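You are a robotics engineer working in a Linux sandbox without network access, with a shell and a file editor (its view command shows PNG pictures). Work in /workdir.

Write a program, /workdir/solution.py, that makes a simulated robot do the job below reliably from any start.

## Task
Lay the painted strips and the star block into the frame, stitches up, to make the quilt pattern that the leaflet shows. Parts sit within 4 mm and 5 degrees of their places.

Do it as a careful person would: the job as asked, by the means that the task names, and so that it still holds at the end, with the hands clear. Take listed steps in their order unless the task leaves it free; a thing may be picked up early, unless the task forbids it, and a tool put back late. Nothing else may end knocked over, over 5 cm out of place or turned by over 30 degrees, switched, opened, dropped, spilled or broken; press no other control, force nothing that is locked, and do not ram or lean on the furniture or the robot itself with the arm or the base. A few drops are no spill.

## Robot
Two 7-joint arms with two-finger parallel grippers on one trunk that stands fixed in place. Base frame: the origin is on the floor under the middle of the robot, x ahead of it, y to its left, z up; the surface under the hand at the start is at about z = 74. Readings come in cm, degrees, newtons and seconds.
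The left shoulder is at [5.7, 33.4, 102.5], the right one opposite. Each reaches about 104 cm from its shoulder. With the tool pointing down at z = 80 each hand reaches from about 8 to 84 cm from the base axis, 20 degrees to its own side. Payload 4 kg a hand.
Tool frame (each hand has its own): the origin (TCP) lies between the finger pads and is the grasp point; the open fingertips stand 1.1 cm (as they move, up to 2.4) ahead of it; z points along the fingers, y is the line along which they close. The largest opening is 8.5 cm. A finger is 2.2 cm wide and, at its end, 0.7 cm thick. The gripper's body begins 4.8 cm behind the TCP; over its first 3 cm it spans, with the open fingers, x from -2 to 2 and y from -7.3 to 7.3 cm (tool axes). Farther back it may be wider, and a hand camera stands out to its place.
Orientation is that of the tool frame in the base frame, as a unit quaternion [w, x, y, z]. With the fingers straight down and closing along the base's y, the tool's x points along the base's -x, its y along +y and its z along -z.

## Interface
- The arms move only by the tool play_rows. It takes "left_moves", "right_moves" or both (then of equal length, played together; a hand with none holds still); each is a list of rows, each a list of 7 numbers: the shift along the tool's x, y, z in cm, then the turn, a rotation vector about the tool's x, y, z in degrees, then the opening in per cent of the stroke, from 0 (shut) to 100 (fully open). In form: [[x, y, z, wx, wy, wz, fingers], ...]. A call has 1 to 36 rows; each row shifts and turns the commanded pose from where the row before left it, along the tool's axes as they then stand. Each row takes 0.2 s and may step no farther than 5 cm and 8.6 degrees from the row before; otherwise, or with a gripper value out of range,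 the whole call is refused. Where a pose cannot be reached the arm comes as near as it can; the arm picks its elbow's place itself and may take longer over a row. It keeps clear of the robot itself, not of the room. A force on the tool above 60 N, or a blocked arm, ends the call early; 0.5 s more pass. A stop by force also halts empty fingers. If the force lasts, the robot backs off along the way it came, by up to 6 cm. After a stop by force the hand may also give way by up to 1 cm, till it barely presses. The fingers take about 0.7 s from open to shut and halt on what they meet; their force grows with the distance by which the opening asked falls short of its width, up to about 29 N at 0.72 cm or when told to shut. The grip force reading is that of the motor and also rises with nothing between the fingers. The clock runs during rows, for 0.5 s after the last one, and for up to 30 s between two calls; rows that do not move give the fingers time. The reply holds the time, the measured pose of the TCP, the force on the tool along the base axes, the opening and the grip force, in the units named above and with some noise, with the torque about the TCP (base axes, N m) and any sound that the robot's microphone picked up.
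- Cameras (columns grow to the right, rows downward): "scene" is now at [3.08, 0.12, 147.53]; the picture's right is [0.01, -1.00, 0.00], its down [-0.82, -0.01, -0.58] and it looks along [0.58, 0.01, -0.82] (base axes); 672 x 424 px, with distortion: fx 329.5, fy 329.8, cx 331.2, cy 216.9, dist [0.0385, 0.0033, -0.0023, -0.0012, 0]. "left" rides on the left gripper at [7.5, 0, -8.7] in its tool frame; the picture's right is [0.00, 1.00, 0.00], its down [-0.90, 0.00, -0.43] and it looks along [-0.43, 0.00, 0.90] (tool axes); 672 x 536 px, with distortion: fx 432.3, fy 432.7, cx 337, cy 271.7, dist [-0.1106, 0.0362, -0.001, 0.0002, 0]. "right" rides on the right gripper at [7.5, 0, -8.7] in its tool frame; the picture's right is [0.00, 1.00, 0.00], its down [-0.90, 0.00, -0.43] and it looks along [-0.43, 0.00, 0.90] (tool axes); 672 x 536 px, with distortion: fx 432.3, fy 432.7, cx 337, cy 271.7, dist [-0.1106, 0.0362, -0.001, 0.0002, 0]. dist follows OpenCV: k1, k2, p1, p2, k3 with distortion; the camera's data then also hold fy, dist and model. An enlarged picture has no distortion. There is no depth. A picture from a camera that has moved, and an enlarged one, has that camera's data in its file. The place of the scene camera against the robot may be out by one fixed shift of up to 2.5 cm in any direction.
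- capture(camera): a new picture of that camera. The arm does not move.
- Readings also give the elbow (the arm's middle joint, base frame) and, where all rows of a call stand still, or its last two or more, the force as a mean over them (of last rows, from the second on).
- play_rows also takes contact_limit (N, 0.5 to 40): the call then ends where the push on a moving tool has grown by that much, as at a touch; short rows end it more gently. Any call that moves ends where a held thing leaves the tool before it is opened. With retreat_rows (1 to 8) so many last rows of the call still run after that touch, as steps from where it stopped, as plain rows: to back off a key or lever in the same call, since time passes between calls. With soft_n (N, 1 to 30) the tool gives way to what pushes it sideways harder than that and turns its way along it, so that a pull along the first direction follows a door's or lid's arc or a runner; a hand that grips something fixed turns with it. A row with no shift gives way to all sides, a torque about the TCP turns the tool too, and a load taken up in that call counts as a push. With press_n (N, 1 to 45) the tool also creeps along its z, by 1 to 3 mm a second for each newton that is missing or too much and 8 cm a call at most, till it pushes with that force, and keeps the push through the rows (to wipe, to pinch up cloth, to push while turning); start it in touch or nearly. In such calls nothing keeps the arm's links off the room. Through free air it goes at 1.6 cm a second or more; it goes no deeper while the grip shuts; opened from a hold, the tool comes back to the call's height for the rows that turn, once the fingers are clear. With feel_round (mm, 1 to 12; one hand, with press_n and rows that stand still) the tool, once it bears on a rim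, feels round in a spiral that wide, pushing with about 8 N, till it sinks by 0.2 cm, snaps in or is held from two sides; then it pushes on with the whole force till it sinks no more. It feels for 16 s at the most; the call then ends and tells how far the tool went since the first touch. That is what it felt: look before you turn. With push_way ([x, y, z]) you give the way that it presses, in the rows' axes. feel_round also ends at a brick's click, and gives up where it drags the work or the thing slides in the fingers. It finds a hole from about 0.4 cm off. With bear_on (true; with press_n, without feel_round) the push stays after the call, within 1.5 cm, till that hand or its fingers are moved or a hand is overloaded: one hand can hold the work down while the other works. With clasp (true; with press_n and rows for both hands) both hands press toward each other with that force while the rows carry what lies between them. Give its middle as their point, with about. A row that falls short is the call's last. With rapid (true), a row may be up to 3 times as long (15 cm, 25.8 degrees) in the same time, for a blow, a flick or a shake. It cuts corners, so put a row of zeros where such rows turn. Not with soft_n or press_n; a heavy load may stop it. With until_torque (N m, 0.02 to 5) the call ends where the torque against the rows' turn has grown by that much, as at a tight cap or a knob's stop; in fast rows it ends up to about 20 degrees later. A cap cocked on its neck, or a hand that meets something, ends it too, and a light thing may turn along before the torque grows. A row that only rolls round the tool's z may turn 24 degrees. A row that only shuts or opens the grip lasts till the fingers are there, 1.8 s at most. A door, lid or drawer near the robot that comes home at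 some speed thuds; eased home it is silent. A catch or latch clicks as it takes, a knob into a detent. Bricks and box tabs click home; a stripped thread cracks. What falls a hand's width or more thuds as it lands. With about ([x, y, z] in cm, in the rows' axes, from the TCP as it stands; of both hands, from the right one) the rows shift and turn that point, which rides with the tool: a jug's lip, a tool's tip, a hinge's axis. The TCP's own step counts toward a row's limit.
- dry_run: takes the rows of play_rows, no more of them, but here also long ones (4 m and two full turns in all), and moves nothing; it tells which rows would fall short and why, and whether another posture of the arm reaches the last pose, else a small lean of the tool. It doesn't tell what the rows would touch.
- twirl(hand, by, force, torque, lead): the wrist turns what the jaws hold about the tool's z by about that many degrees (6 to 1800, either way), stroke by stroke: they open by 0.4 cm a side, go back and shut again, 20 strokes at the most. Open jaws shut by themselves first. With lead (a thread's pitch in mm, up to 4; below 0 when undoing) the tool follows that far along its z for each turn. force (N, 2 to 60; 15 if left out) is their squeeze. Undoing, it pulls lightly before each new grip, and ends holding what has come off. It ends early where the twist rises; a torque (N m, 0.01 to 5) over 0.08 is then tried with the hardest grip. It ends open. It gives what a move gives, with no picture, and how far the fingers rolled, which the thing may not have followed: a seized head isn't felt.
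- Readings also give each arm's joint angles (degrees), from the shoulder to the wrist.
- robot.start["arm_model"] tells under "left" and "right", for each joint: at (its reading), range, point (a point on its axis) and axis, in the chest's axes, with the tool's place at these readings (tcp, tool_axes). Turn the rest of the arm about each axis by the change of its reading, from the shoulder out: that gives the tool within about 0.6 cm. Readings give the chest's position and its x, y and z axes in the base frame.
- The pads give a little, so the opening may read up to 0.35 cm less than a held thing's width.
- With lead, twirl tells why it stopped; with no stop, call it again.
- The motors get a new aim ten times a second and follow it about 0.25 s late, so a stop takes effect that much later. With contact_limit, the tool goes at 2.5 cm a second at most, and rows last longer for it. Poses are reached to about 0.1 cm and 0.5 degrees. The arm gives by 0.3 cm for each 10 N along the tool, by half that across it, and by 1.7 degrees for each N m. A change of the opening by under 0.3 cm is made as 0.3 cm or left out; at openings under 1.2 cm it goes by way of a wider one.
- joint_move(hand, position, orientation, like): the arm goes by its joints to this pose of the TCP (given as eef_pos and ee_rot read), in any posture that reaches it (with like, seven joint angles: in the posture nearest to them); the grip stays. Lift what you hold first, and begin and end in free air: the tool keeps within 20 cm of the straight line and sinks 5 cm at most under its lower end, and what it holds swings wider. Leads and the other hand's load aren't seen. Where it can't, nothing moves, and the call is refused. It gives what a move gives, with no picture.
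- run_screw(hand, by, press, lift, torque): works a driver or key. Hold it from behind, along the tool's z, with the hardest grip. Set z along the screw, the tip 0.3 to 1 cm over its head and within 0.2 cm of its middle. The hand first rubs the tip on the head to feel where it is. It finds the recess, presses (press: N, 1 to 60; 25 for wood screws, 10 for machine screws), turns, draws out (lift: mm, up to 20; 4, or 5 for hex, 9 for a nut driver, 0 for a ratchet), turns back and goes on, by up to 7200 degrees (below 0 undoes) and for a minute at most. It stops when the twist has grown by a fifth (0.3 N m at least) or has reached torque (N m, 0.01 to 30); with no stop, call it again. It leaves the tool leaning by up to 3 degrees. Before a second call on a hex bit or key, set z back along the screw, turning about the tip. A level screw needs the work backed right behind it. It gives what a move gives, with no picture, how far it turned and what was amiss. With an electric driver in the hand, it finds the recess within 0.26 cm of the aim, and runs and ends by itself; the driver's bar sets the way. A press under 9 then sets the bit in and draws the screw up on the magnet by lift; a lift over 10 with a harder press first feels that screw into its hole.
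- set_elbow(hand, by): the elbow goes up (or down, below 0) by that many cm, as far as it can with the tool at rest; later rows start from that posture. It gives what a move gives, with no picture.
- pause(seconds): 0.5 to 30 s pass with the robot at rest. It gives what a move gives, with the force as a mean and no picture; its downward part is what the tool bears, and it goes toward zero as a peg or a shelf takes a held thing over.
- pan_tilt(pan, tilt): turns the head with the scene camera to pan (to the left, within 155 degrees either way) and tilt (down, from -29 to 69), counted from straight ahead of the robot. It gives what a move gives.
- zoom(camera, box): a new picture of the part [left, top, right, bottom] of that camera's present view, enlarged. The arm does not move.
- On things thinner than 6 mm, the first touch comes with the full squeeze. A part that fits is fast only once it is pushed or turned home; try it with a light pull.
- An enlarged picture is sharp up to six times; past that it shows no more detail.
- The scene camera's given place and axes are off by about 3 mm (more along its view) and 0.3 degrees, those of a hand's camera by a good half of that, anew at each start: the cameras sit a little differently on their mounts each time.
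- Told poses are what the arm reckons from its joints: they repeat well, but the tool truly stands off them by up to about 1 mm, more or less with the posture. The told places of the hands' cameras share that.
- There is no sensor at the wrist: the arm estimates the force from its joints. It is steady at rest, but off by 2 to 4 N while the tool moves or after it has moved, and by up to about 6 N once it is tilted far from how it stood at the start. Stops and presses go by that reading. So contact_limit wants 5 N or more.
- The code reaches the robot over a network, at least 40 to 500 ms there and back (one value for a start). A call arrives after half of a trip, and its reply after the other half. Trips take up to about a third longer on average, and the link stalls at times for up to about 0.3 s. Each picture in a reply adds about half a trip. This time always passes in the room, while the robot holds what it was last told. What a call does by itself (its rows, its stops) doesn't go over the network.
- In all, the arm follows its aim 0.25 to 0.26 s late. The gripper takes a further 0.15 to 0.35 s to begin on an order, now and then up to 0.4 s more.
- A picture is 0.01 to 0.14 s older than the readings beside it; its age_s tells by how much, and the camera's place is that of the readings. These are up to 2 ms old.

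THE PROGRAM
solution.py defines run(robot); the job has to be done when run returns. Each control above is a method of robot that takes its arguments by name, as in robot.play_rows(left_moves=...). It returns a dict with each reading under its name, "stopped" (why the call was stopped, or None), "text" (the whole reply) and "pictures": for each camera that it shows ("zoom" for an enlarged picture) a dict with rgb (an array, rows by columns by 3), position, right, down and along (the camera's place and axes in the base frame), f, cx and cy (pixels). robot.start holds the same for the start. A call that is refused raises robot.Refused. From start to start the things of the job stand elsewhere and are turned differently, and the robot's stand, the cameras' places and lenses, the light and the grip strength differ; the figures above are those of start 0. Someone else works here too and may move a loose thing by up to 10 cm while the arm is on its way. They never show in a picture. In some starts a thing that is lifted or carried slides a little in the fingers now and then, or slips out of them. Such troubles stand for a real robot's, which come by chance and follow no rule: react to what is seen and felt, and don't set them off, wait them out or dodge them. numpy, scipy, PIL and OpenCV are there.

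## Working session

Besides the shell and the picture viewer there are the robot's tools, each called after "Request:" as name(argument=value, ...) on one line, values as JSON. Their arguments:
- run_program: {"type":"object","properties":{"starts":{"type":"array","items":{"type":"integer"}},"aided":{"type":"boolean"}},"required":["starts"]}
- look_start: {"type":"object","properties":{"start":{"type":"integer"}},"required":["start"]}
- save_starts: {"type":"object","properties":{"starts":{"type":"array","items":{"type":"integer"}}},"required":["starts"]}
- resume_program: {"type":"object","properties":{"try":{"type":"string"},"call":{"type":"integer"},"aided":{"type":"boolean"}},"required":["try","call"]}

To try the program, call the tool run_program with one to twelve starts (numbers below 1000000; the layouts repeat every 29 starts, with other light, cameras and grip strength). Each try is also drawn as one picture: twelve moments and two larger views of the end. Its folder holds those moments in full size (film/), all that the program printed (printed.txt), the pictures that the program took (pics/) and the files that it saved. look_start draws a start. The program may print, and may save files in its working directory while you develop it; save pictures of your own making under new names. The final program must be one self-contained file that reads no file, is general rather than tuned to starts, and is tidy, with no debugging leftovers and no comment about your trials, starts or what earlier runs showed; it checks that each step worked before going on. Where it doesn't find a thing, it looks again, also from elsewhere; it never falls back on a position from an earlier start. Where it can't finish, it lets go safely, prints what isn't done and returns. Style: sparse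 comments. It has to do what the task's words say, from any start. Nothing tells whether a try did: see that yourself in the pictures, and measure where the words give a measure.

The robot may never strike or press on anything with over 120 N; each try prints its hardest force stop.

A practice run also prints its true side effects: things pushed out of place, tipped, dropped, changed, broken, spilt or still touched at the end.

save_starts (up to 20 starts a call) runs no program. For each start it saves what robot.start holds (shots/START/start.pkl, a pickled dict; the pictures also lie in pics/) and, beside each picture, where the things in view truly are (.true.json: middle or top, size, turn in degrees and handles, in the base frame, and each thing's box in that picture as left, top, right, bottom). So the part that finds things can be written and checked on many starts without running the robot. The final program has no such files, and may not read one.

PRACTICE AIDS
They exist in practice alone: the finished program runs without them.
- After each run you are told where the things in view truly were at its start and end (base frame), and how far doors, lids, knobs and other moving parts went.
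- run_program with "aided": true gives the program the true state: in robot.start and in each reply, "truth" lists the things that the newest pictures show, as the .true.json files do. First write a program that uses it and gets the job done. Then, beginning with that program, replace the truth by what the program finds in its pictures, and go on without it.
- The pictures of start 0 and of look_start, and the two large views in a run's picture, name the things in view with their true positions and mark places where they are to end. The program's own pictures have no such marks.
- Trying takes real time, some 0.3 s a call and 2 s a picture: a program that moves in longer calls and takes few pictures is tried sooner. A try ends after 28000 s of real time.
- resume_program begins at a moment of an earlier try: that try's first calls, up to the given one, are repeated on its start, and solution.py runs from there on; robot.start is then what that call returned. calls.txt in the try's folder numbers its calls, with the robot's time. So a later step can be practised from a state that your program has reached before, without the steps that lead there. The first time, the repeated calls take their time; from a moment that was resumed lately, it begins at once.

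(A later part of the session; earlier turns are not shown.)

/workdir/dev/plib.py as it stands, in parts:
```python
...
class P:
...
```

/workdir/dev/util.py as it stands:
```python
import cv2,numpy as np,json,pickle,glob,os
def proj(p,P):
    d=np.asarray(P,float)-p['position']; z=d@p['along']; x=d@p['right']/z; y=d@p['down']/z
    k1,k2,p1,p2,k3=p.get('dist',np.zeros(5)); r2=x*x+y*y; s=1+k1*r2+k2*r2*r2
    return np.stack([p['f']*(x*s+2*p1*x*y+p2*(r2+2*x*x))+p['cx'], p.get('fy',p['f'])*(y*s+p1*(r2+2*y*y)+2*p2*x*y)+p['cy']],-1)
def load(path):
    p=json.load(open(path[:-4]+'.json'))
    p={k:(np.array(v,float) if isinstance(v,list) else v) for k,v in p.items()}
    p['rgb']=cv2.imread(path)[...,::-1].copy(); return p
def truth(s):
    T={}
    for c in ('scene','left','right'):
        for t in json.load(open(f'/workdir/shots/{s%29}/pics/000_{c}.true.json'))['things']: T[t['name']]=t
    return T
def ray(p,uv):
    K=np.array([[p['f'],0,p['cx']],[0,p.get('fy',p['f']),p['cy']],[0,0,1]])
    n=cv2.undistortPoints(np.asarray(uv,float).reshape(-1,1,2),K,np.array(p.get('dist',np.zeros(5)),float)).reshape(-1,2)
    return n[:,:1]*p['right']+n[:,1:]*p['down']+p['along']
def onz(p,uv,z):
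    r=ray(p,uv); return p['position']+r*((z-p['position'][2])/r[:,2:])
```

View /tmp/a.png

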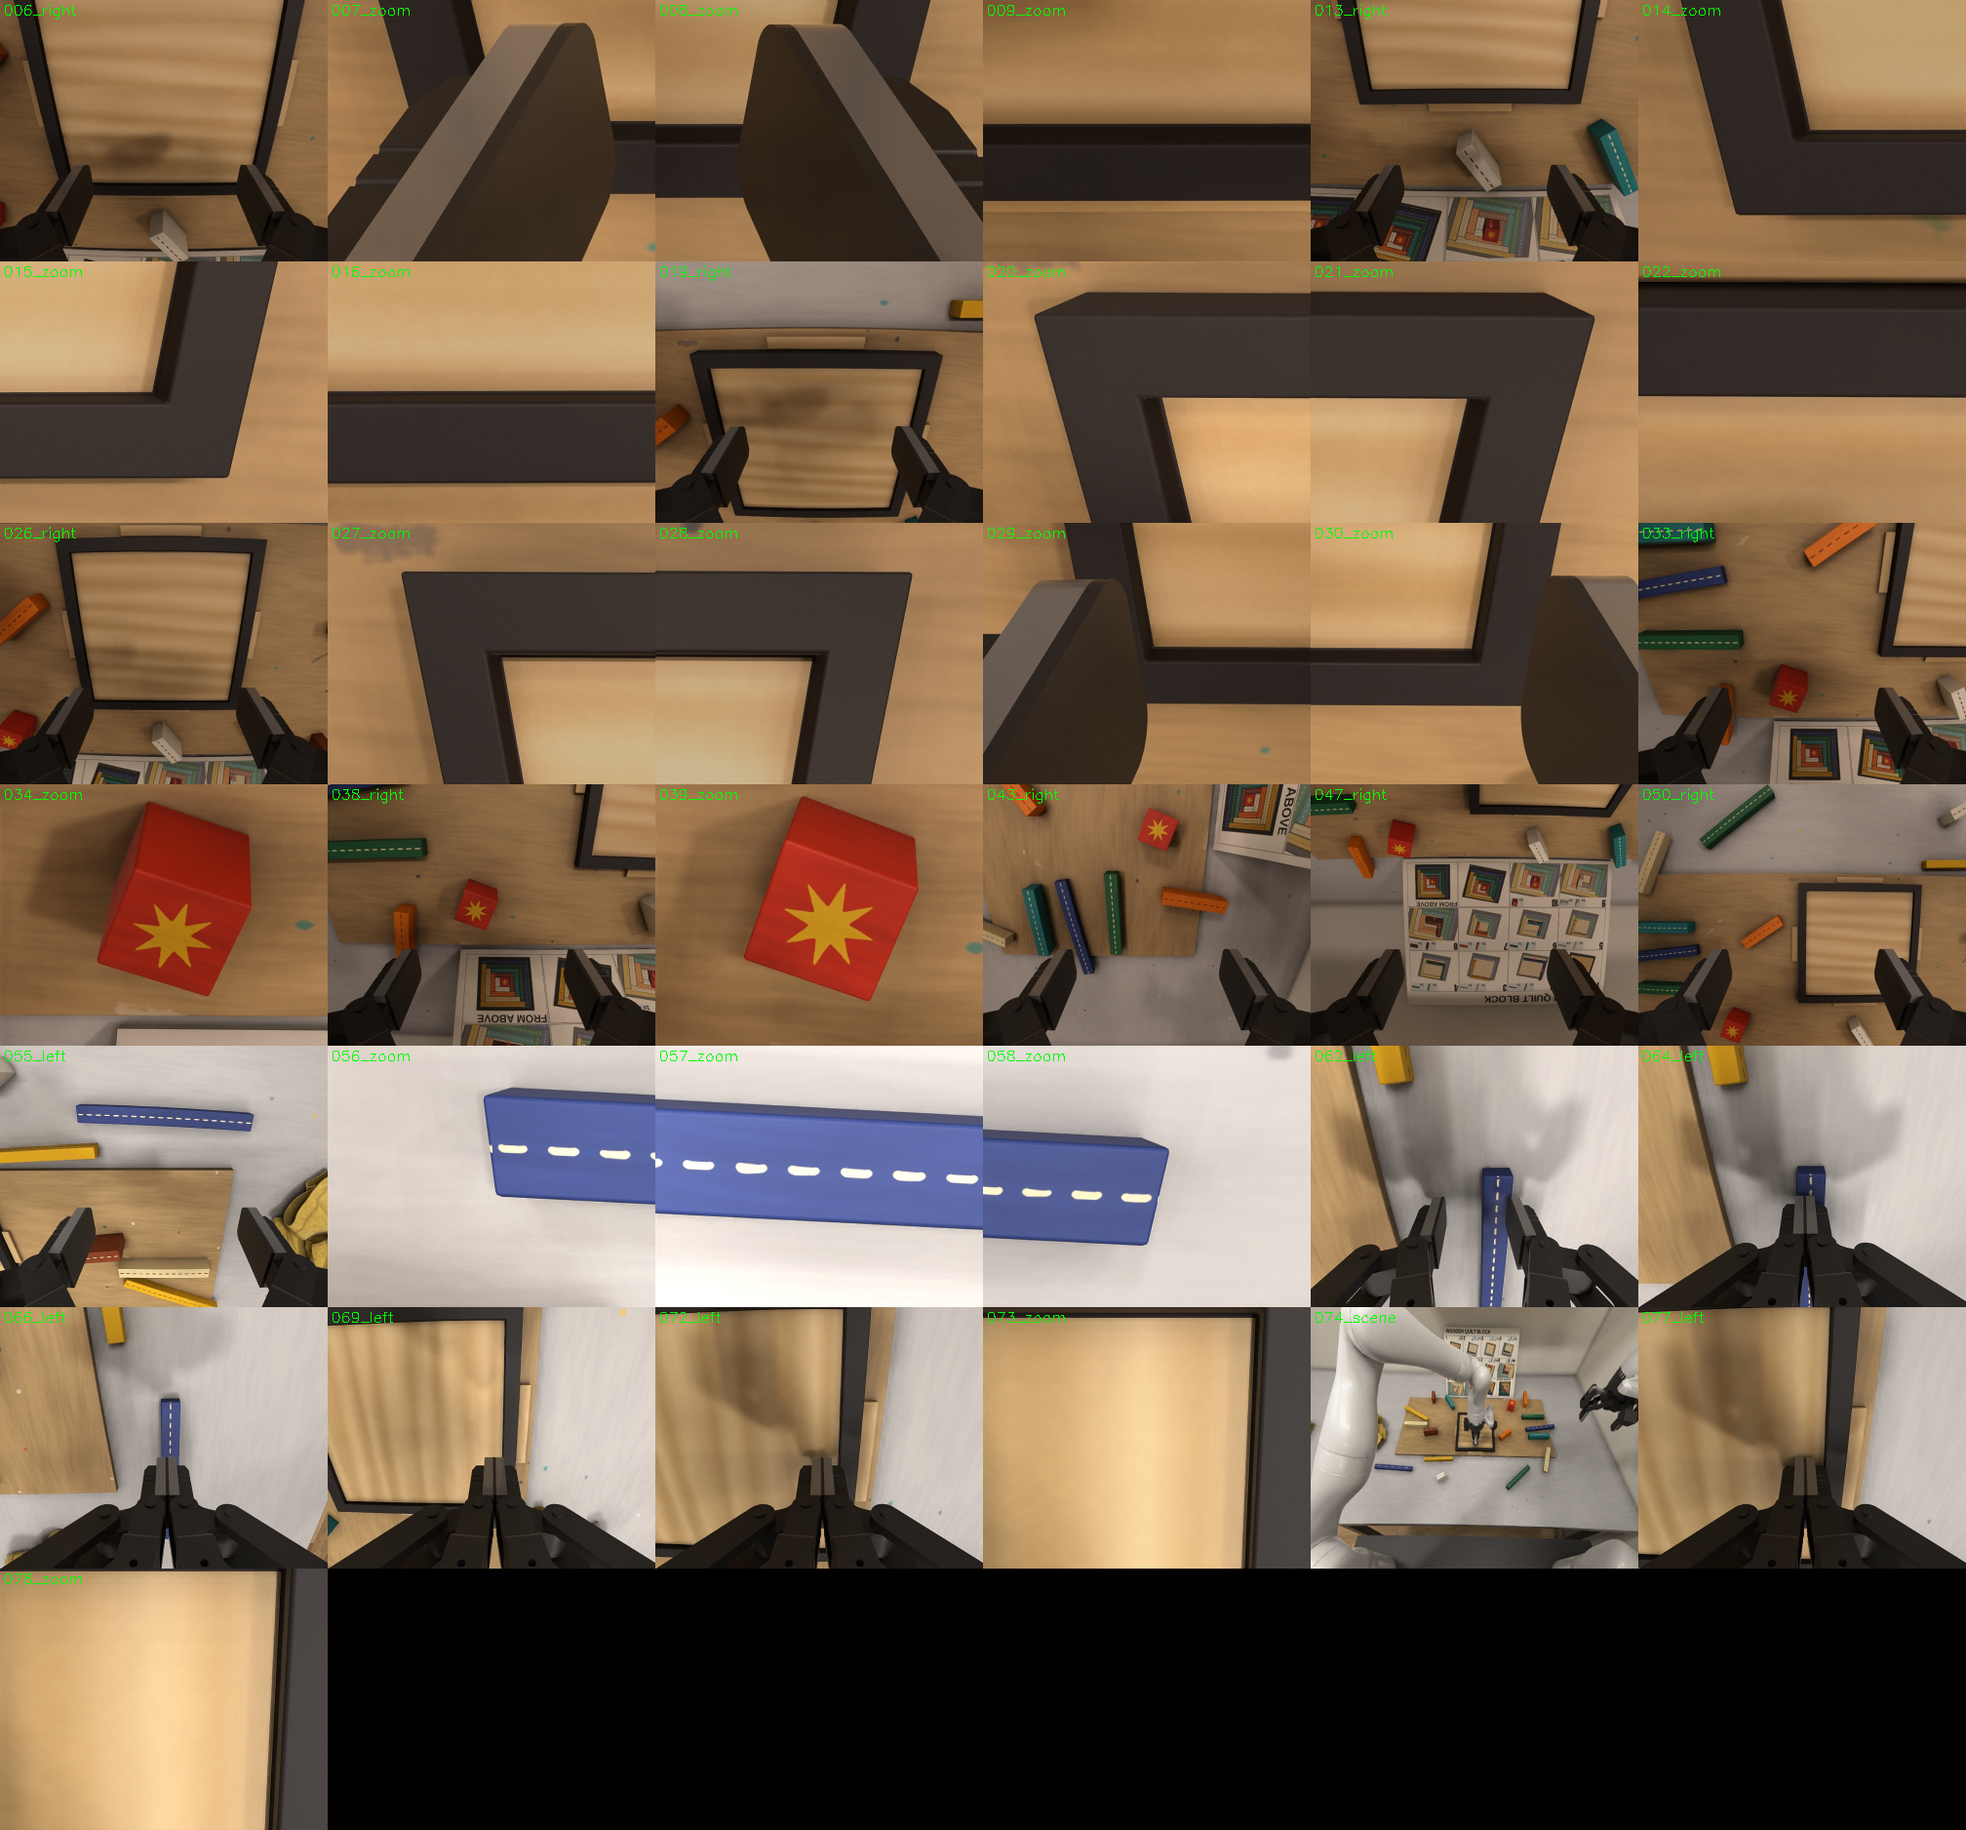

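```bash
cd /workdir/dev; cat > m1.py <<'E'
from util import *
from scipy.ndimage import map_coordinates
D='../runs/005_start0/pics/'
def prof(p,A,B,du,n=400):
    t=np.linspace(0,1,n); P=np.array(A)[None]+t[:,None]*(np.array(B)-A)
    v=0
    for k in np.linspace(-1,1,21):
        uv=proj(p,P+k*np.array(du)); v=v+np.stack([map_coordinates(p['rgb'][...,c].astype('f4'),[uv[:,1],uv[:,0]],order=1,mode='nearest') for c in range(3)],1)/21
    return P,v
def peaks(P,v,ax,th=1.0):
    g=np.linalg.norm(np.gradient(v,axis=0),axis=1); i=[k for k in range(2,len(g)-2) if g[k]>th and g[k]>=g[k-2:k+3].max()]
    return [(round(P[k,ax],3),round(g[k],1)) for k in i]
z=75.8
for n,x,y in (('014',66.3,-9.4),('015',66.3,8.6),('020',50,-9.4),('021',50,8.6),('027',50,-9.4),('028',50,8.6),('029',66.3,-9.4),('030',66.3,8.6)):
    p=load(D+n+'_zoom.png'); print(n,p['position'],'y',peaks(*prof(p,[x,y-2.3,z],[x,y+2.3,z],[.2,0,0]),1,.5))
    xx=67.2 if x>60 else 49.2; yy=y-np.sign(y)*1
    print('      x',peaks(*prof(p,[xx-2,yy,z],[xx+2,yy,z],[0,.2,0]),0,.5))
z=75.3
for n,y in (('056',23.7),('058',41.7)):
    p=load(D+n+'_zoom.png'); x=40.2+(y-32.7)*.052+.4; print(n,p['position'],'y',peaks(*prof(p,[x,y-1,z],[x,y+1,z],[.1,0,0]),1,2))
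p=load(D+'057_zoom.png'); print(peaks(*prof(p,[38.5,32.7,z],[42,32.7,z],[0,.05,0]),0,1))
I=[cv2.imread(D+n+'_zoom.png') for n in('015','028')]
cv2.imwrite('/tmp/a.png',(np.hstack(I)/255.)**.5*255)
E
python3 m1.py | sed 's/np.float64//g; s/np.float32//g'
```

```text
014 [ 6.262e+01 -1.000e-02  9.453e+01] y [((-11.654), (0.6)), ((-11.55), (0.5)), ((-11.423), (0.5)), ((-11.389), (0.6)), ((-11.17), (2.9)), ((-11.135), (2.6)), ((-11.008), (57.7)), ((-10.824), (0.7)), ((-10.639), (0.5)), ((-9.821), (3.5)), ((-9.763), (8.3)), ((-9.486), (6.7)), ((-9.44), (85.5)), ((-9.302), (1.9)), ((-9.221), (0.7)), ((-9.175), (1.2)), ((-9.118), (1.5)), ((-8.979), (0.8)), ((-8.922), (0.8)), ((-8.714), (0.6)), ((-8.656), (0.7)), ((-8.564), (0.5)), ((-8.426), (0.8)), ((-8.172), (0.6))]
      x [((65.29), (0.6)), ((65.32), (0.6)), ((65.681), (0.7)), ((65.731), (0.5)), ((65.791), (0.7)), ((66.012), (0.7)), ((66.283), (0.6)), ((66.393), (0.5)), ((66.493), (1.9)), ((66.543), (0.9)), ((66.624), (2.1)), ((66.664), (2.2)), ((66.704), (1.7)), ((66.764), (1.6)), ((66.794), (1.7)), ((66.864), (2.0)), ((66.904), (2.3)), ((66.934), (2.4)), ((67.015), (1.2)), ((67.055), (1.2)), ((67.095), (3.2)), ((67.175), (75.6)), ((67.235), (8.3)), ((67.335), (7.3)), ((67.365), (7.1)), ((67.416), (4.8)), ((67.566), (0.6)), ((67.656), (0.6)), ((67.706), (0.6)), ((67.877), (0.7)), ((68.208), (0.7)), ((68.458), (0.6)), ((68.508), (0.5)), ((68.629), (36.8)), ((68.719), (14.6)), ((68.819), (0.8)), ((68.879), (0.8)), ((68.999), (0.6)), ((69.09), (1.5)), ((69.13), (1.1)), ((69.18), (1.1))]
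015 [62.62  0.   94.53] y [((6.438), (0.6)), ((7.084), (0.5)), ((7.441), (0.6)), ((7.776), (0.9)), ((7.903), (0.6)), ((8.006), (1.2)), ((8.122), (1.8)), ((8.191), (0.6)), ((8.225), (0.7)), ((8.283), (0.8)), ((8.364), (9.2)), ((8.548), (79.8)), ((8.859), (9.0)), ((9.862), (0.5)), ((9.978), (0.7)), ((10.093), (79.1)), ((10.381), (0.8)), ((10.416), (0.7))]
      x [((65.25), (0.6)), ((65.32), (0.7)), ((65.421), (0.6)), ((65.451), (0.6)), ((65.671), (1.3)), ((65.972), (0.6)), ((66.112), (0.8)), ((66.162), (0.6)), ((66.323), (0.6)), ((66.373), (0.9)), ((66.413), (0.6)), ((66.473), (0.7)), ((66.513), (0.7)), ((66.674), (0.7)), ((66.724), (1.0)), ((66.784), (1.1)), ((66.864), (1.9)), ((66.944), (3.3)), ((67.065), (1.5)), ((67.105), (3.1)), ((67.145), (1.7)), ((67.195), (84.4)), ((67.265), (9.6)), ((67.355), (6.7)), ((67.416), (10.0)), ((67.446), (7.8)), ((67.947), (0.6)), ((68.619), (8.9)), ((68.659), (38.4)), ((68.699), (2.9)), ((68.749), (21.8)), ((68.869), (0.8)), ((68.959), (1.0)), ((69.05), (0.6)), ((69.09), (0.5)), ((69.13), (0.8))]
020 [43.67 -0.1  92.42] y [((-11.596), (1.0)), ((-11.32), (0.5)), ((-11.031), (2.9)), ((-10.974), (66.3)), ((-10.847), (0.6)), ((-10.167), (0.6)), ((-10.074), (0.8)), ((-9.775), (3.3)), ((-9.717), (9.1)), ((-9.417), (8.8)), ((-9.371), (87.5)), ((-9.29), (2.5)), ((-9.233), (2.0)), ((-9.164), (1.1)), ((-9.094), (1.5)), ((-9.048), (1.7)), ((-8.91), (0.9)), ((-8.864), (0.8)), ((-8.806), (0.6)), ((-8.61), (1.6)), ((-8.334), (0.7)), ((-8.184), (0.6)), ((-8.068), (0.8)), ((-7.988), (0.5)), ((-7.895), (0.6)), ((-7.769), (0.6)), ((-7.261), (0.9)), ((-7.215), (0.6))]
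      x [((47.25), (3.9)), ((47.33), (1.3)), ((47.39), (0.6)), ((47.441), (1.2)), ((47.471), (1.1)), ((47.541), (2.1)), ((47.601), (2.1)), ((47.691), (50.4)), ((47.751), (0.8)), ((48.032), (7.6)), ((48.082), (4.2)), ((48.503), (0.6)), ((49.295), (117.6)), ((49.375), (1.5)), ((49.416), (1.2)), ((49.506), (2.8)), ((49.536), (2.1)), ((49.606), (1.5)), ((49.646), (0.7)), ((49.696), (0.8)), ((49.736), (0.9)), ((49.786), (1.2)), ((49.997), (0.9)), ((50.047), (0.6)), ((50.147), (0.6)), ((50.187), (0.8)), ((50.228), (0.9)), ((50.328), (0.5)), ((50.378), (0.7)), ((50.418), (1.8)), ((50.468), (0.6)), ((50.639), (0.5)), ((50.669), (0.8)), ((50.729), (0.6)), ((50.799), (0.9)), ((50.829), (1.2)), ((50.869), (0.9)), ((50.909), (1.1)), ((50.959), (0.7)), ((50.999), (1.0)), ((51.03), (0.8)), ((51.07), (1.3))]
021 [43.67 -0.1  92.42] y [((6.496), (0.7)), ((6.565), (0.6)), ((6.669), (0.5)), ((6.796), (0.6)), ((6.888), (0.7)), ((7.234), (0.5)), ((7.349), (0.7)), ((7.407), (0.6)), ((7.476), (0.5)), ((7.522), (0.6)), ((7.845), (0.9)), ((7.949), (0.7)), ((8.041), (1.1)), ((8.087), (1.2)), ((8.191), (1.8)), ((8.283), (0.6)), ((8.352), (1.1)), ((8.444), (5.7)), ((8.514), (1.3)), ((8.629), (73.1)), ((8.952), (7.6)), ((9.159), (0.7)), ((9.609), (0.5)), ((10.105), (0.6)), ((10.22), (86.7)), ((10.404), (1.1)), ((10.473), (0.7)), ((10.543), (1.0)), ((10.635), (0.5))]
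      x [((47.28), (2.9)), ((47.31), (0.8)), ((47.441), (1.5)), ((47.561), (1.8)), ((47.701), (55.7)), ((48.042), (8.0)), ((48.072), (8.1)), ((48.102), (6.6)), ((48.243), (0.6)), ((48.453), (0.6)), ((48.794), (0.6)), ((48.944), (0.7)), ((49.225), (0.6)), ((49.315), (110.3)), ((49.385), (1.4)), ((49.416), (1.1)), ((49.476), (1.3)), ((49.516), (2.2)), ((49.546), (1.7)), ((49.586), (2.1)), ((49.696), (0.8)), ((49.756), (0.8)), ((49.817), (1.0)), ((49.857), (1.3)), ((49.887), (1.4)), ((49.927), (1.5)), ((49.967), (1.1)), ((50.067), (0.8)), ((50.107), (0.8)), ((50.147), (0.5)), ((50.398), (0.8)), ((50.548), (0.7)), ((50.629), (0.8)), ((50.659), (0.6)), ((50.709), (0.6)), ((50.759), (0.7)), ((50.789), (0.5)), ((50.839), (1.0)), ((50.889), (0.6)), ((50.919), (1.1)), ((50.959), (0.8)), ((51.03), (0.7))]
027 [ 4.965e+01 -5.000e-02  9.849e+01] y [((-11.17), (3.0)), ((-11.135), (3.1)), ((-11.054), (0.9)), ((-11.02), (0.5)), ((-10.962), (1.0)), ((-10.881), (61.0)), ((-10.363), (0.5)), ((-10.259), (0.6)), ((-9.694), (6.3)), ((-9.648), (11.0)), ((-9.371), (67.6)), ((-9.233), (2.0)), ((-9.118), (1.0)), ((-9.071), (1.4)), ((-9.037), (1.3)), ((-8.887), (0.9)), ((-8.829), (0.7)), ((-8.76), (0.5)), ((-8.622), (1.1)), ((-8.322), (0.6)), ((-7.919), (0.6)), ((-7.676), (0.6)), ((-7.642), (0.7)), ((-7.527), (0.6)), ((-7.296), (0.8)), ((-7.238), (0.6))]
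      x [((47.24), (0.6)), ((47.29), (0.5)), ((47.32), (1.0)), ((47.39), (1.0)), ((47.481), (1.8)), ((47.511), (0.9)), ((47.591), (1.5)), ((47.701), (0.7)), ((47.751), (1.1)), ((47.781), (0.7)), ((47.862), (62.7)), ((47.962), (0.6)), ((48.463), (0.6)), ((48.814), (0.6)), ((48.974), (0.5)), ((49.085), (8.1)), ((49.155), (26.6)), ((49.205), (72.4)), ((49.265), (41.0)), ((49.365), (0.9)), ((49.406), (1.4)), ((49.496), (2.5)), ((49.566), (2.3)), ((49.596), (1.8)), ((49.656), (0.6)), ((49.706), (0.8)), ((49.746), (0.6)), ((49.786), (0.8)), ((49.827), (0.6)), ((49.957), (0.5)), ((50.017), (1.0)), ((50.057), (0.9)), ((50.107), (0.7)), ((50.157), (1.0)), ((50.218), (0.9)), ((50.258), (0.8)), ((50.328), (0.7)), ((50.378), (1.6)), ((50.408), (1.1)), ((50.458), (1.0)), ((50.548), (0.8)), ((50.649), (0.7)), ((50.819), (0.7)), ((50.929), (0.6)), ((50.989), (0.7)), ((51.03), (0.6))]
028 [ 4.965e+01 -5.000e-02  9.849e+01] y [((6.415), (0.6)), ((6.68), (0.5)), ((6.796), (0.5)), ((6.865), (0.6)), ((7.234), (0.7)), ((7.326), (0.7)), ((7.418), (0.5)), ((7.511), (0.7)), ((7.822), (0.7)), ((7.868), (0.8)), ((7.995), (0.6)), ((8.041), (1.2)), ((8.11), (0.6)), ((8.168), (1.4)), ((8.237), (0.5)), ((8.306), (0.7)), ((8.421), (5.0)), ((8.606), (83.5)), ((8.894), (10.6)), ((8.952), (1.1)), ((9.171), (0.5)), ((9.805), (0.6)), ((10.116), (81.9)), ((10.197), (0.6)), ((10.416), (0.7)), ((10.531), (0.9)), ((10.566), (0.8)), ((10.681), (0.9)), ((10.75), (0.9))]
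      x [((47.22), (0.6)), ((47.25), (0.6)), ((47.29), (0.6)), ((47.33), (1.0)), ((47.401), (0.5)), ((47.471), (1.1)), ((47.511), (1.3)), ((47.591), (1.3)), ((47.641), (0.6)), ((47.741), (1.6)), ((47.802), (1.5)), ((47.862), (66.9)), ((47.902), (8.7)), ((48.303), (0.6)), ((48.634), (0.5)), ((48.874), (0.5)), ((49.085), (10.8)), ((49.165), (30.3)), ((49.215), (54.1)), ((49.275), (51.5)), ((49.315), (3.0)), ((49.365), (1.5)), ((49.476), (1.2)), ((49.506), (2.1)), ((49.576), (1.9)), ((49.656), (0.9)), ((49.716), (1.0)), ((49.786), (0.8)), ((49.867), (1.0)), ((49.907), (1.1)), ((49.997), (0.6)), ((50.077), (0.6)), ((50.117), (0.5)), ((50.408), (0.6)), ((50.438), (0.7)), ((50.609), (0.6)), ((50.659), (0.7)), ((50.699), (0.7)), ((50.769), (1.0)), ((50.819), (0.8)), ((50.869), (0.7)), ((50.929), (0.8)), ((50.959), (0.8)), ((50.989), (0.6)), ((51.14), (0.8))]
029 [ 4.965e+01 -5.000e-02  9.849e+01] y [((-11.343), (4.5)), ((-11.273), (4.3)), ((-11.193), (4.5)), ((-11.124), (4.5)), ((-10.916), (1.1)), ((-10.847), (0.9)), ((-10.789), (0.6)), ((-10.732), (1.1)), ((-10.651), (0.5)), ((-10.397), (0.6)), ((-10.328), (0.6)), ((-10.27), (0.6)), ((-10.201), (0.6)), ((-9.89), (0.6)), ((-9.809), (9.9)), ((-9.659), (5.5)), ((-9.463), (3.4)), ((-9.383), (68.5)), ((-9.337), (3.9)), ((-9.267), (2.2)), ((-9.152), (1.4)), ((-9.094), (1.5)), ((-9.037), (1.2)), ((-8.945), (1.0)), ((-8.875), (0.9)), ((-8.806), (0.5)), ((-8.645), (1.2)), ((-8.403), (0.5)), ((-8.334), (0.7)), ((-8.195), (0.6)), ((-8.149), (0.7)), ((-7.861), (0.6)), ((-7.792), (0.5)), ((-7.723), (0.7))]
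      x [((65.25), (0.6)), ((65.671), (0.9)), ((65.842), (0.5)), ((66.022), (0.6)), ((66.102), (0.6)), ((66.313), (1.1)), ((66.513), (2.3)), ((66.563), (1.0)), ((66.614), (2.0)), ((66.654), (2.0)), ((66.724), (1.9)), ((66.794), (1.2)), ((66.884), (2.9)), ((66.934), (2.5)), ((67.045), (0.9)), ((67.125), (1.8)), ((67.185), (44.2)), ((67.245), (5.5)), ((67.406), (0.7)), ((67.626), (6.1)), ((67.676), (5.0)), ((67.736), (0.7)), ((68.348), (0.6)), ((68.578), (0.5)), ((68.649), (0.7)), ((68.879), (48.1)), ((68.999), (1.4)), ((69.07), (1.6)), ((69.16), (0.8))]
030 [ 4.965e+01 -5.000e-02  9.848e+01] y [((6.611), (0.6)), ((6.83), (0.8)), ((7.188), (0.5)), ((7.257), (0.6)), ((7.326), (0.6)), ((7.384), (0.6)), ((7.464), (0.7)), ((7.822), (1.0)), ((7.96), (0.9)), ((7.995), (0.7)), ((8.041), (1.0)), ((8.075), (0.9)), ((8.145), (1.4)), ((8.191), (1.1)), ((8.294), (1.1)), ((8.421), (10.1)), ((8.548), (2.7)), ((8.606), (69.4)), ((8.675), (8.6)), ((8.825), (4.2)), ((8.871), (7.3)), ((9.044), (0.5)), ((9.251), (0.6)), ((9.493), (0.5)), ((9.897), (0.7)), ((9.978), (4.1)), ((10.312), (0.5)), ((10.347), (0.7)), ((10.381), (0.6)), ((10.727), (0.8))]
      x [((65.23), (0.6)), ((65.31), (0.8)), ((65.39), (0.5)), ((65.421), (0.6)), ((65.681), (0.9)), ((65.822), (0.5)), ((65.902), (0.7)), ((66.042), (0.8)), ((66.182), (0.9)), ((66.283), (0.9)), ((66.343), (0.6)), ((66.403), (0.7)), ((66.453), (0.7)), ((66.513), (0.6)), ((66.563), (0.7)), ((66.674), (0.9)), ((66.714), (1.8)), ((66.894), (2.1)), ((66.944), (2.0)), ((66.974), (1.6)), ((67.015), (1.2)), ((67.075), (1.5)), ((67.125), (3.1)), ((67.215), (62.7)), ((67.265), (10.4)), ((67.536), (0.6)), ((67.676), (9.4)), ((67.716), (7.8)), ((68.919), (59.0)), ((69.01), (0.9)), ((69.08), (1.0)), ((69.15), (0.8))]
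056 [36.47 32.78 96.66] y [((23.828), (2.3)), ((23.943), (62.8)), ((23.983), (5.2))]
058 [36.47 32.78 96.65] y [((41.703), (4.7)), ((41.743), (75.4))]
[((38.57), (1.9)), ((38.605), (2.3)), ((38.693), (2.3)), ((38.798), (2.3)), ((38.851), (2.0)), ((38.921), (2.6)), ((38.947), (3.2)), ((38.991), (4.9)), ((39.035), (110.1)), ((39.123), (2.5)), ((39.193), (15.1)), ((39.246), (8.3)), ((39.395), (1.1)), ((39.658), (1.2)), ((39.737), (1.1)), ((39.816), (1.0)), ((39.939), (1.0)), ((40.018), (22.6)), ((40.105), (21.6)), ((40.228), (1.0)), ((40.272), (1.0)), ((40.368), (1.1)), ((40.719), (1.2)), ((40.86), (11.2)), ((40.921), (130.6)), ((40.965), (2.9)), ((41.026), (5.3)), ((41.07), (1.1)), ((41.228), (2.7)), ((41.544), (1.6)), ((41.64), (2.5)), ((41.675), (1.3)), ((41.702), (2.3)), ((41.737), (1.3)), ((41.789), (2.0)), ((41.816), (3.2)), ((41.921), (1.4))][ WARN:0@0.649] global loadsave.cpp:1063 imwrite_ Unsupported depth image for selected encoder is fallbacked to CV_8U.
```

View /tmp/a.png

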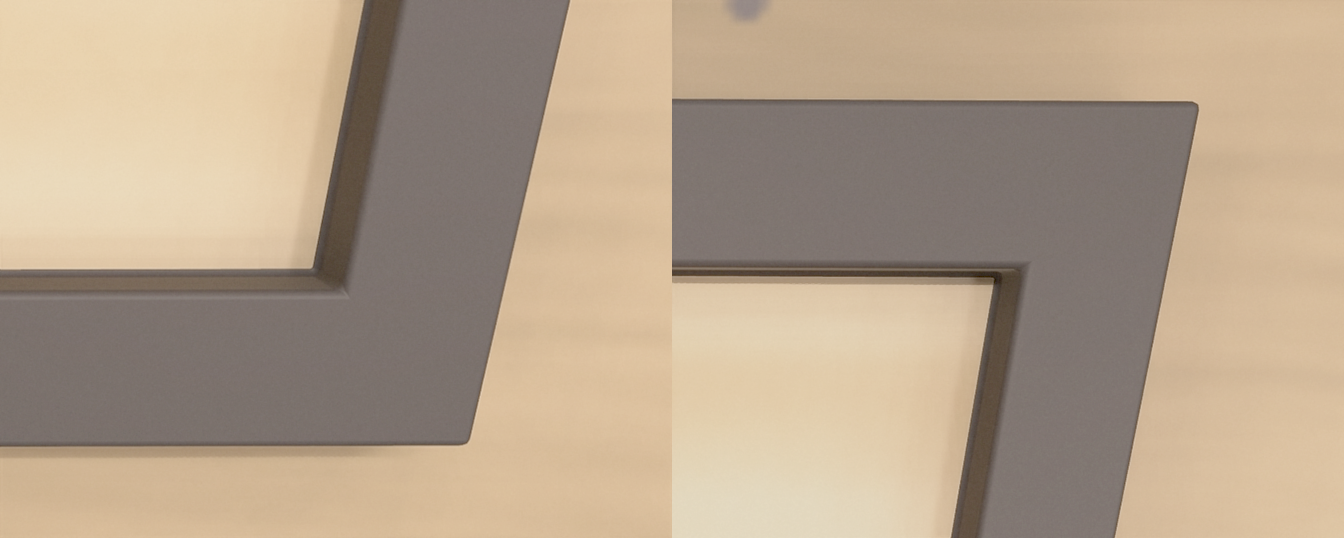

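```bash
cd /workdir/dev; cat > col.py <<'E'
from util import *
import collections
S=collections.defaultdict(list); FR={}
def samp(p,P):
    uv=proj(p,P); h,w=p['rgb'].shape[:2]; ok=(uv[:,0]>2)&(uv[:,0]<w-3)&(uv[:,1]>2)&(uv[:,1]<h-3)
    if p['rgb'].shape[0]>500: ok&=~((uv[:,1]>325)&(abs(uv[:,0]-336)>120))
    if ok.mean()<.6: return None
    uv=uv[ok].round().astype(int); return np.median(p['rgb'][uv[:,1],uv[:,0]].astype(float),0)
for s in range(29):
    d=pickle.load(open(f'../shots/{s}/start.pkl','rb')); T=truth(s); est=[]
    for c,p in d['pictures'].items():
        X,Y=np.meshgrid(np.arange(35,90,.2),np.arange(-30,30,.2),indexing='ij'); uv=proj(p,np.dstack([X,Y,X*0+76.25])).astype('f4')
        g=cv2.remap(p['rgb'].max(2),uv[...,0],uv[...,1],cv2.INTER_LINEAR,borderValue=90).astype('f4'); g=np.log(np.clip(g,50,140))
        k=np.zeros((113,113),'f4'); k[:]=1; k[5:-5,5:-5]=-2; k[11:-11,11:-11]=1; k[16:-16,16:-16]=0; k[k<0]*=-k[k>0].sum()/k[k<0].sum()
        m=cv2.filter2D(g,-1,k)/k[k>0].sum(); i=np.unravel_index(m.argmax(),m.shape); est.append((m.max(),c,X[i],Y[i]))
    best=max(e for e in est if e[1]!='scene'); FR[s]=best[2:]; print(s,'%.1f %.1f (%.2f) scene off %.1f %.1f'%(best[2],best[3],best[0],est[0][2]-best[2],est[0][3]-best[3]),end=' | ')
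    for c in ('left','right'):
        p=d['pictures'][c]; fx,fy=FR[s]; r=np.random.rand(300,2)
        tab=samp(p,np.c_[np.maximum(fx-16-r[:,0]*6,0),p['position'][1]+r[:,1]*30-15,r[:,0]*0+74])
        brd=samp(p,np.c_[fx-12+r[:,0]*15,fy+(14+r[:,1]*18)*(1 if c=='left' else -1),r[:,0]*0+74.9])
        if tab is None or brd is None: continue
        S['table'].append((tab,tab,brd)); S['board'].append((brd,tab,brd))
        fl=samp(p,np.c_[fx-8+r[:,0]*16,fy-8+r[:,1]*16,r[:,0]*0+75.8])
        if fl is not None: S['floor'].append((fl,tab,brd))
        for n,t in T.items():
            if t['tilt']: continue
            a=np.radians(t['yaw']); u=np.array([np.cos(a),np.sin(a),0]); v=np.array([-u[1],u[0],0]); L,W,H=t['size']
            P=np.array(t['centre'])+np.outer((r[:,0]-.5)*L*.7,u)+np.outer((r[:,1]-.5)*W*.6,v)+[0,0,H/2]; q=samp(p,P)
            if q is not None: S[n.split()[1]].append((q,tab,brd))
            sg=np.sign((p['position']-t['centre'])@v)
            if abs((p['position']-t['centre'])@v)>10:
                q=samp(p,np.array(t['centre'])+np.outer((r[:,0]-.5)*L*.7,u)+sg*v*W/2+np.outer((r[:,1]-.5)*H*.4,[0,0,1]))
                if q is not None: S[n.split()[1]+'_side'].append((q,tab,brd))
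pickle.dump(FR,open('frames.pkl','wb')); print()
for n in sorted(S):
    A=np.array(S[n]); L=np.log(A+8); r=L[:,0]-L[:,1]
    f=np.c_[r[:,0]-r[:,1],r[:,2]-r[:,1],r.max(1)]
    print('%-12s'%n,len(A),'rgb',np.median(A[:,0],0),'med',np.median(f,0).round(2),'lo',np.percentile(f,7,0).round(2),'hi',np.percentile(f,93,0).round(2))
A=np.log(np.array(S['table'])[:,0]+8); print(np.percentile(np.c_[A[:,0]-A[:,1],A[:,2]-A[:,1],np.exp(A[:,1])],[0,10,50,90,100],0).round(2))
E
python3 col.py
```

```text
0 57.8 -0.4 (0.65) scene off 1.6 -0.4 | 1 57.6 4.8 (0.77) scene off 1.2 0.0 | 2 62.6 4.2 (0.69) scene off 2.0 0.2 | 3 57.6 4.4 (0.78) scene off 1.2 -0.6 | 4 57.4 4.4 (0.71) scene off 1.6 -0.4 | 5 62.8 -0.4 (0.67) scene off 2.0 0.0 | 6 62.8 -10.6 (0.63) scene off 1.4 1.0 | 7 57.4 -5.8 (0.74) scene off 1.8 -0.4 | 8 62.4 -0.8 (0.64) scene off 2.4 1.2 | 9 62.8 4.6 (0.74) scene off 0.4 1.2 | 10 62.6 4.2 (0.68) scene off 2.0 0.8 | 11 63.0 9.4 (0.60) scene off 0.8 -0.4 | 12 62.6 -0.4 (0.66) scene off 2.2 0.4 | 13 62.6 5.2 (0.71) scene off 1.4 -0.4 | 14 62.6 -0.8 (0.59) scene off 1.4 0.4 | 15 57.8 -5.4 (0.73) scene off 1.4 0.2 | 16 57.8 -0.6 (0.81) scene off 1.2 -0.2 | 17 57.8 4.4 (0.71) scene off 1.4 0.8 | 18 68.0 -0.8 (0.72) scene off 1.4 0.4 | 19 58.0 4.4 (0.76) scene off 1.0 0.2 | 20 62.8 -0.8 (0.73) scene off 1.0 0.8 | 21 57.8 -5.6 (0.76) scene off 1.0 0.0 | 22 57.8 5.0 (0.62) scene off 1.4 0.0 | 23 57.8 -5.6 (0.76) scene off 0.8 1.0 | 24 62.6 -5.8 (0.65) scene off 1.8 1.0 | 25 57.6 4.2 (0.70) scene off 1.8 0.0 | 26 58.2 9.8 (0.69) scene off 1.6 -0.4 | 27 57.6 -0.8 (0.65) scene off 1.6 -0.4 | 28 62.6 -0.8 (0.64) scene off 1.8 1.0 | 
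blue         37 rgb [ 60.  66. 105.] med [-0.16  0.49 -0.46] lo [-0.2   0.45 -0.57] hi [-0.13  0.55 -0.31]
blue_side    23 rgb [33. 36. 55.] med [-0.12  0.49 -1.07] lo [-0.22 -0.09 -1.39] hi [ 0.1   0.57 -0.61]
board        48 rgb [145.25 116.75  78.  ] med [ 0.17 -0.32 -0.2 ] lo [ 0.15 -0.34 -0.34] hi [ 0.2  -0.28 -0.09]
brown        45 rgb [130.  69.  46.] med [ 0.54 -0.35 -0.35] lo [ 0.48 -0.42 -0.49] hi [ 0.6  -0.23 -0.16]
brown_side   30 rgb [69.75 34.5  18.5 ] med [ 0.62 -0.45 -0.92] lo [ 0.49 -0.52 -1.08] hi [ 0.66 -0.29 -0.82]
cream        38 rgb [215.75 189.75 141.  ] med [ 0.07 -0.25  0.11] lo [ 0.04 -0.27 -0.  ] hi [ 0.08 -0.21  0.26]
cream_side   24 rgb [126.25 107.    71.  ] med [ 0.13 -0.34 -0.44] lo [ 0.09 -0.36 -0.57] hi [ 0.15 -0.29 -0.24]
floor        31 rgb [198. 160. 113.] med [ 0.15 -0.32  0.07] lo [ 0.13 -0.33 -0.11] hi [ 0.16 -0.29  0.23]
green        17 rgb [39.5 73.  46. ] med [-0.64 -0.35 -0.65] lo [-0.7  -0.39 -0.76] hi [-0.54 -0.31 -0.46]
green_side   11 rgb [21.5 42.  23. ] med [-0.67 -0.39 -1.14] lo [-0.75 -0.45 -1.3 ] hi [-0.36 -0.3  -0.99]
orange       31 rgb [202. 104.  31.] med [ 0.58 -1.01  0.2 ] lo [ 0.55 -1.2  -0.02] hi [ 0.64 -0.81  0.3 ]
orange_side  23 rgb [136.  59.   9.] med [ 0.67 -1.09 -0.21] lo [ 0.62 -1.55 -0.5 ] hi [ 0.71 -0.79 -0.07]
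table        48 rgb [184.5 174.  166.5] med [0. 0. 0.] lo [0. 0. 0.] hi [0. 0. 0.]
teal         36 rgb [ 46.5 112.  113. ] med [-0.86  0.03 -0.4 ] lo [-0.92  0.01 -0.53] hi [-0.71  0.05 -0.21]
teal_side    28 rgb [25.   61.25 58.5 ] med [-0.81 -0.01 -0.97] lo [-0.91 -0.11 -1.15] hi [-0.47  0.04 -0.87]
white        44 rgb [232.   220.75 203.  ] med [ 0.01 -0.05  0.22] lo [-0.07 -0.07  0.11] hi [ 0.02 -0.    0.39]
white_side   33 rgb [147. 134. 117.] med [ 0.03 -0.09 -0.17] lo [ 0.01 -0.13 -0.38] hi [ 0.07 -0.05  0.03]
yellow       39 rgb [214. 160.  39.] med [ 0.23 -1.25  0.07] lo [ 0.19 -1.35 -0.06] hi [ 0.24 -1.08  0.18]
yellow_side  33 rgb [118.  83.  15.] med [ 0.31 -1.34 -0.48] lo [ 0.22 -1.86 -0.65] hi [ 0.33 -0.46 -0.31]
[[-2.000e-02 -1.700e-01  1.350e+02]
 [ 0.000e+00 -9.000e-02  1.477e+02]
 [ 5.000e-02 -4.000e-02  1.820e+02]
 [ 1.000e-01 -0.000e+00  2.143e+02]
 [ 1.300e-01  5.000e-02  2.340e+02]]
```

```bash
cd /workdir/dev; python3 - <<'E'
from util import *
from scipy.spatial.transform import Rotation as Rot
M=[]
for s in range(29):
    d=pickle.load(open(f'../shots/{s}/start.pkl','rb'))
    for h in('left','right'):
        q=d[h+'_ee_rot']; R=Rot.from_quat([*q[1:],q[0]]).as_matrix(); p=d['pictures'][h]
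        M.append([*R.T@(p['position']-d[h+'_eef_pos']),*R.T@p['along'],*R.T@p['right'],p['cx'],p['cy'],p['dist'][0]])
print(np.mean(M,0).round(4),np.std(M,0).round(4))
for f in ('../runs/005_start0/pics/026_right.png','../runs/005_start0/pics/027_zoom.png','../runs/005_start0/pics/013_right.png','../runs/005_start0/pics/016_zoom.png'):
    p=load(f); uv=proj(p,[[52,-7.5,75.8] if '02' in f[-14:] else [66,0,75.8]])[0].astype(int); v=p['rgb'][uv[1]-3:uv[1]+3,uv[0]-3:uv[0]+3].mean((0,1)); print(v,np.log(v/v[1]).round(3))
# grid on finger pictures, in the plane x=+1.1 of the tool
ims=[]
for f in ('048_right','069_right'):
    p=load(f'../runs/004_start0/pics/{f}.png'); C=np.stack([p['right'],p['down'],p['along']],1)
    m=np.array([[0,1,0],[-.9023,0,-.4311],[-.4311,0,.9023]]).T; R=C@m.T; t=p['position']-R@[7.5,0,-8.7]
    Y,Z=np.meshgrid(np.arange(-8,8,.025),np.arange(4,-7,-.025)); uv=proj(p,np.dstack([Y*0+1.1,Y,Z])@R.T+t).astype('f4')
    im=cv2.remap(((p['rgb'][...,::-1]/255.)**.5*255).astype('u1'),uv[...,0],uv[...,1],cv2.INTER_LINEAR)
    for k in range(-8,9): cv2.line(im,(320+40*k,0),(320+40*k,440),(0,255,0) if k else (0,0,255),1)
    for k in range(-7,5): cv2.line(im,(0,160-40*k),(640,160-40*k),(0,255,0) if k else (0,0,255),1)
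    ims.append(im)
cv2.imwrite('/tmp/a.png',np.hstack(ims))
E
```

```text
[ 7.5144e+00  4.1600e-02 -8.6748e+00 -4.3020e-01  1.0000e-04  9.0270e-01
  3.0000e-04  1.0000e+00 -0.0000e+00  3.3700e+02  2.7170e+02 -1.1060e-01] [0.0415 0.0429 0.0583 0.0007 0.0009 0.0004 0.0009 0.     0.001  0.
 0.     0.    ]
[148.47222222 111.27777778  70.25      ] [ 0.288  0.    -0.46 ]
[nan nan nan] [nan nan nan]
[157.94444444 120.          78.19444444] [ 0.275  0.    -0.428]
[203.33333333 163.38888889 112.30555556] [ 0.219  0.    -0.375]<stdin>:11: RuntimeWarning: Mean of empty slice.
numpy/_core/_methods.py:136: RuntimeWarning: invalid value encountered in divide
  ret = um.true_divide(
```

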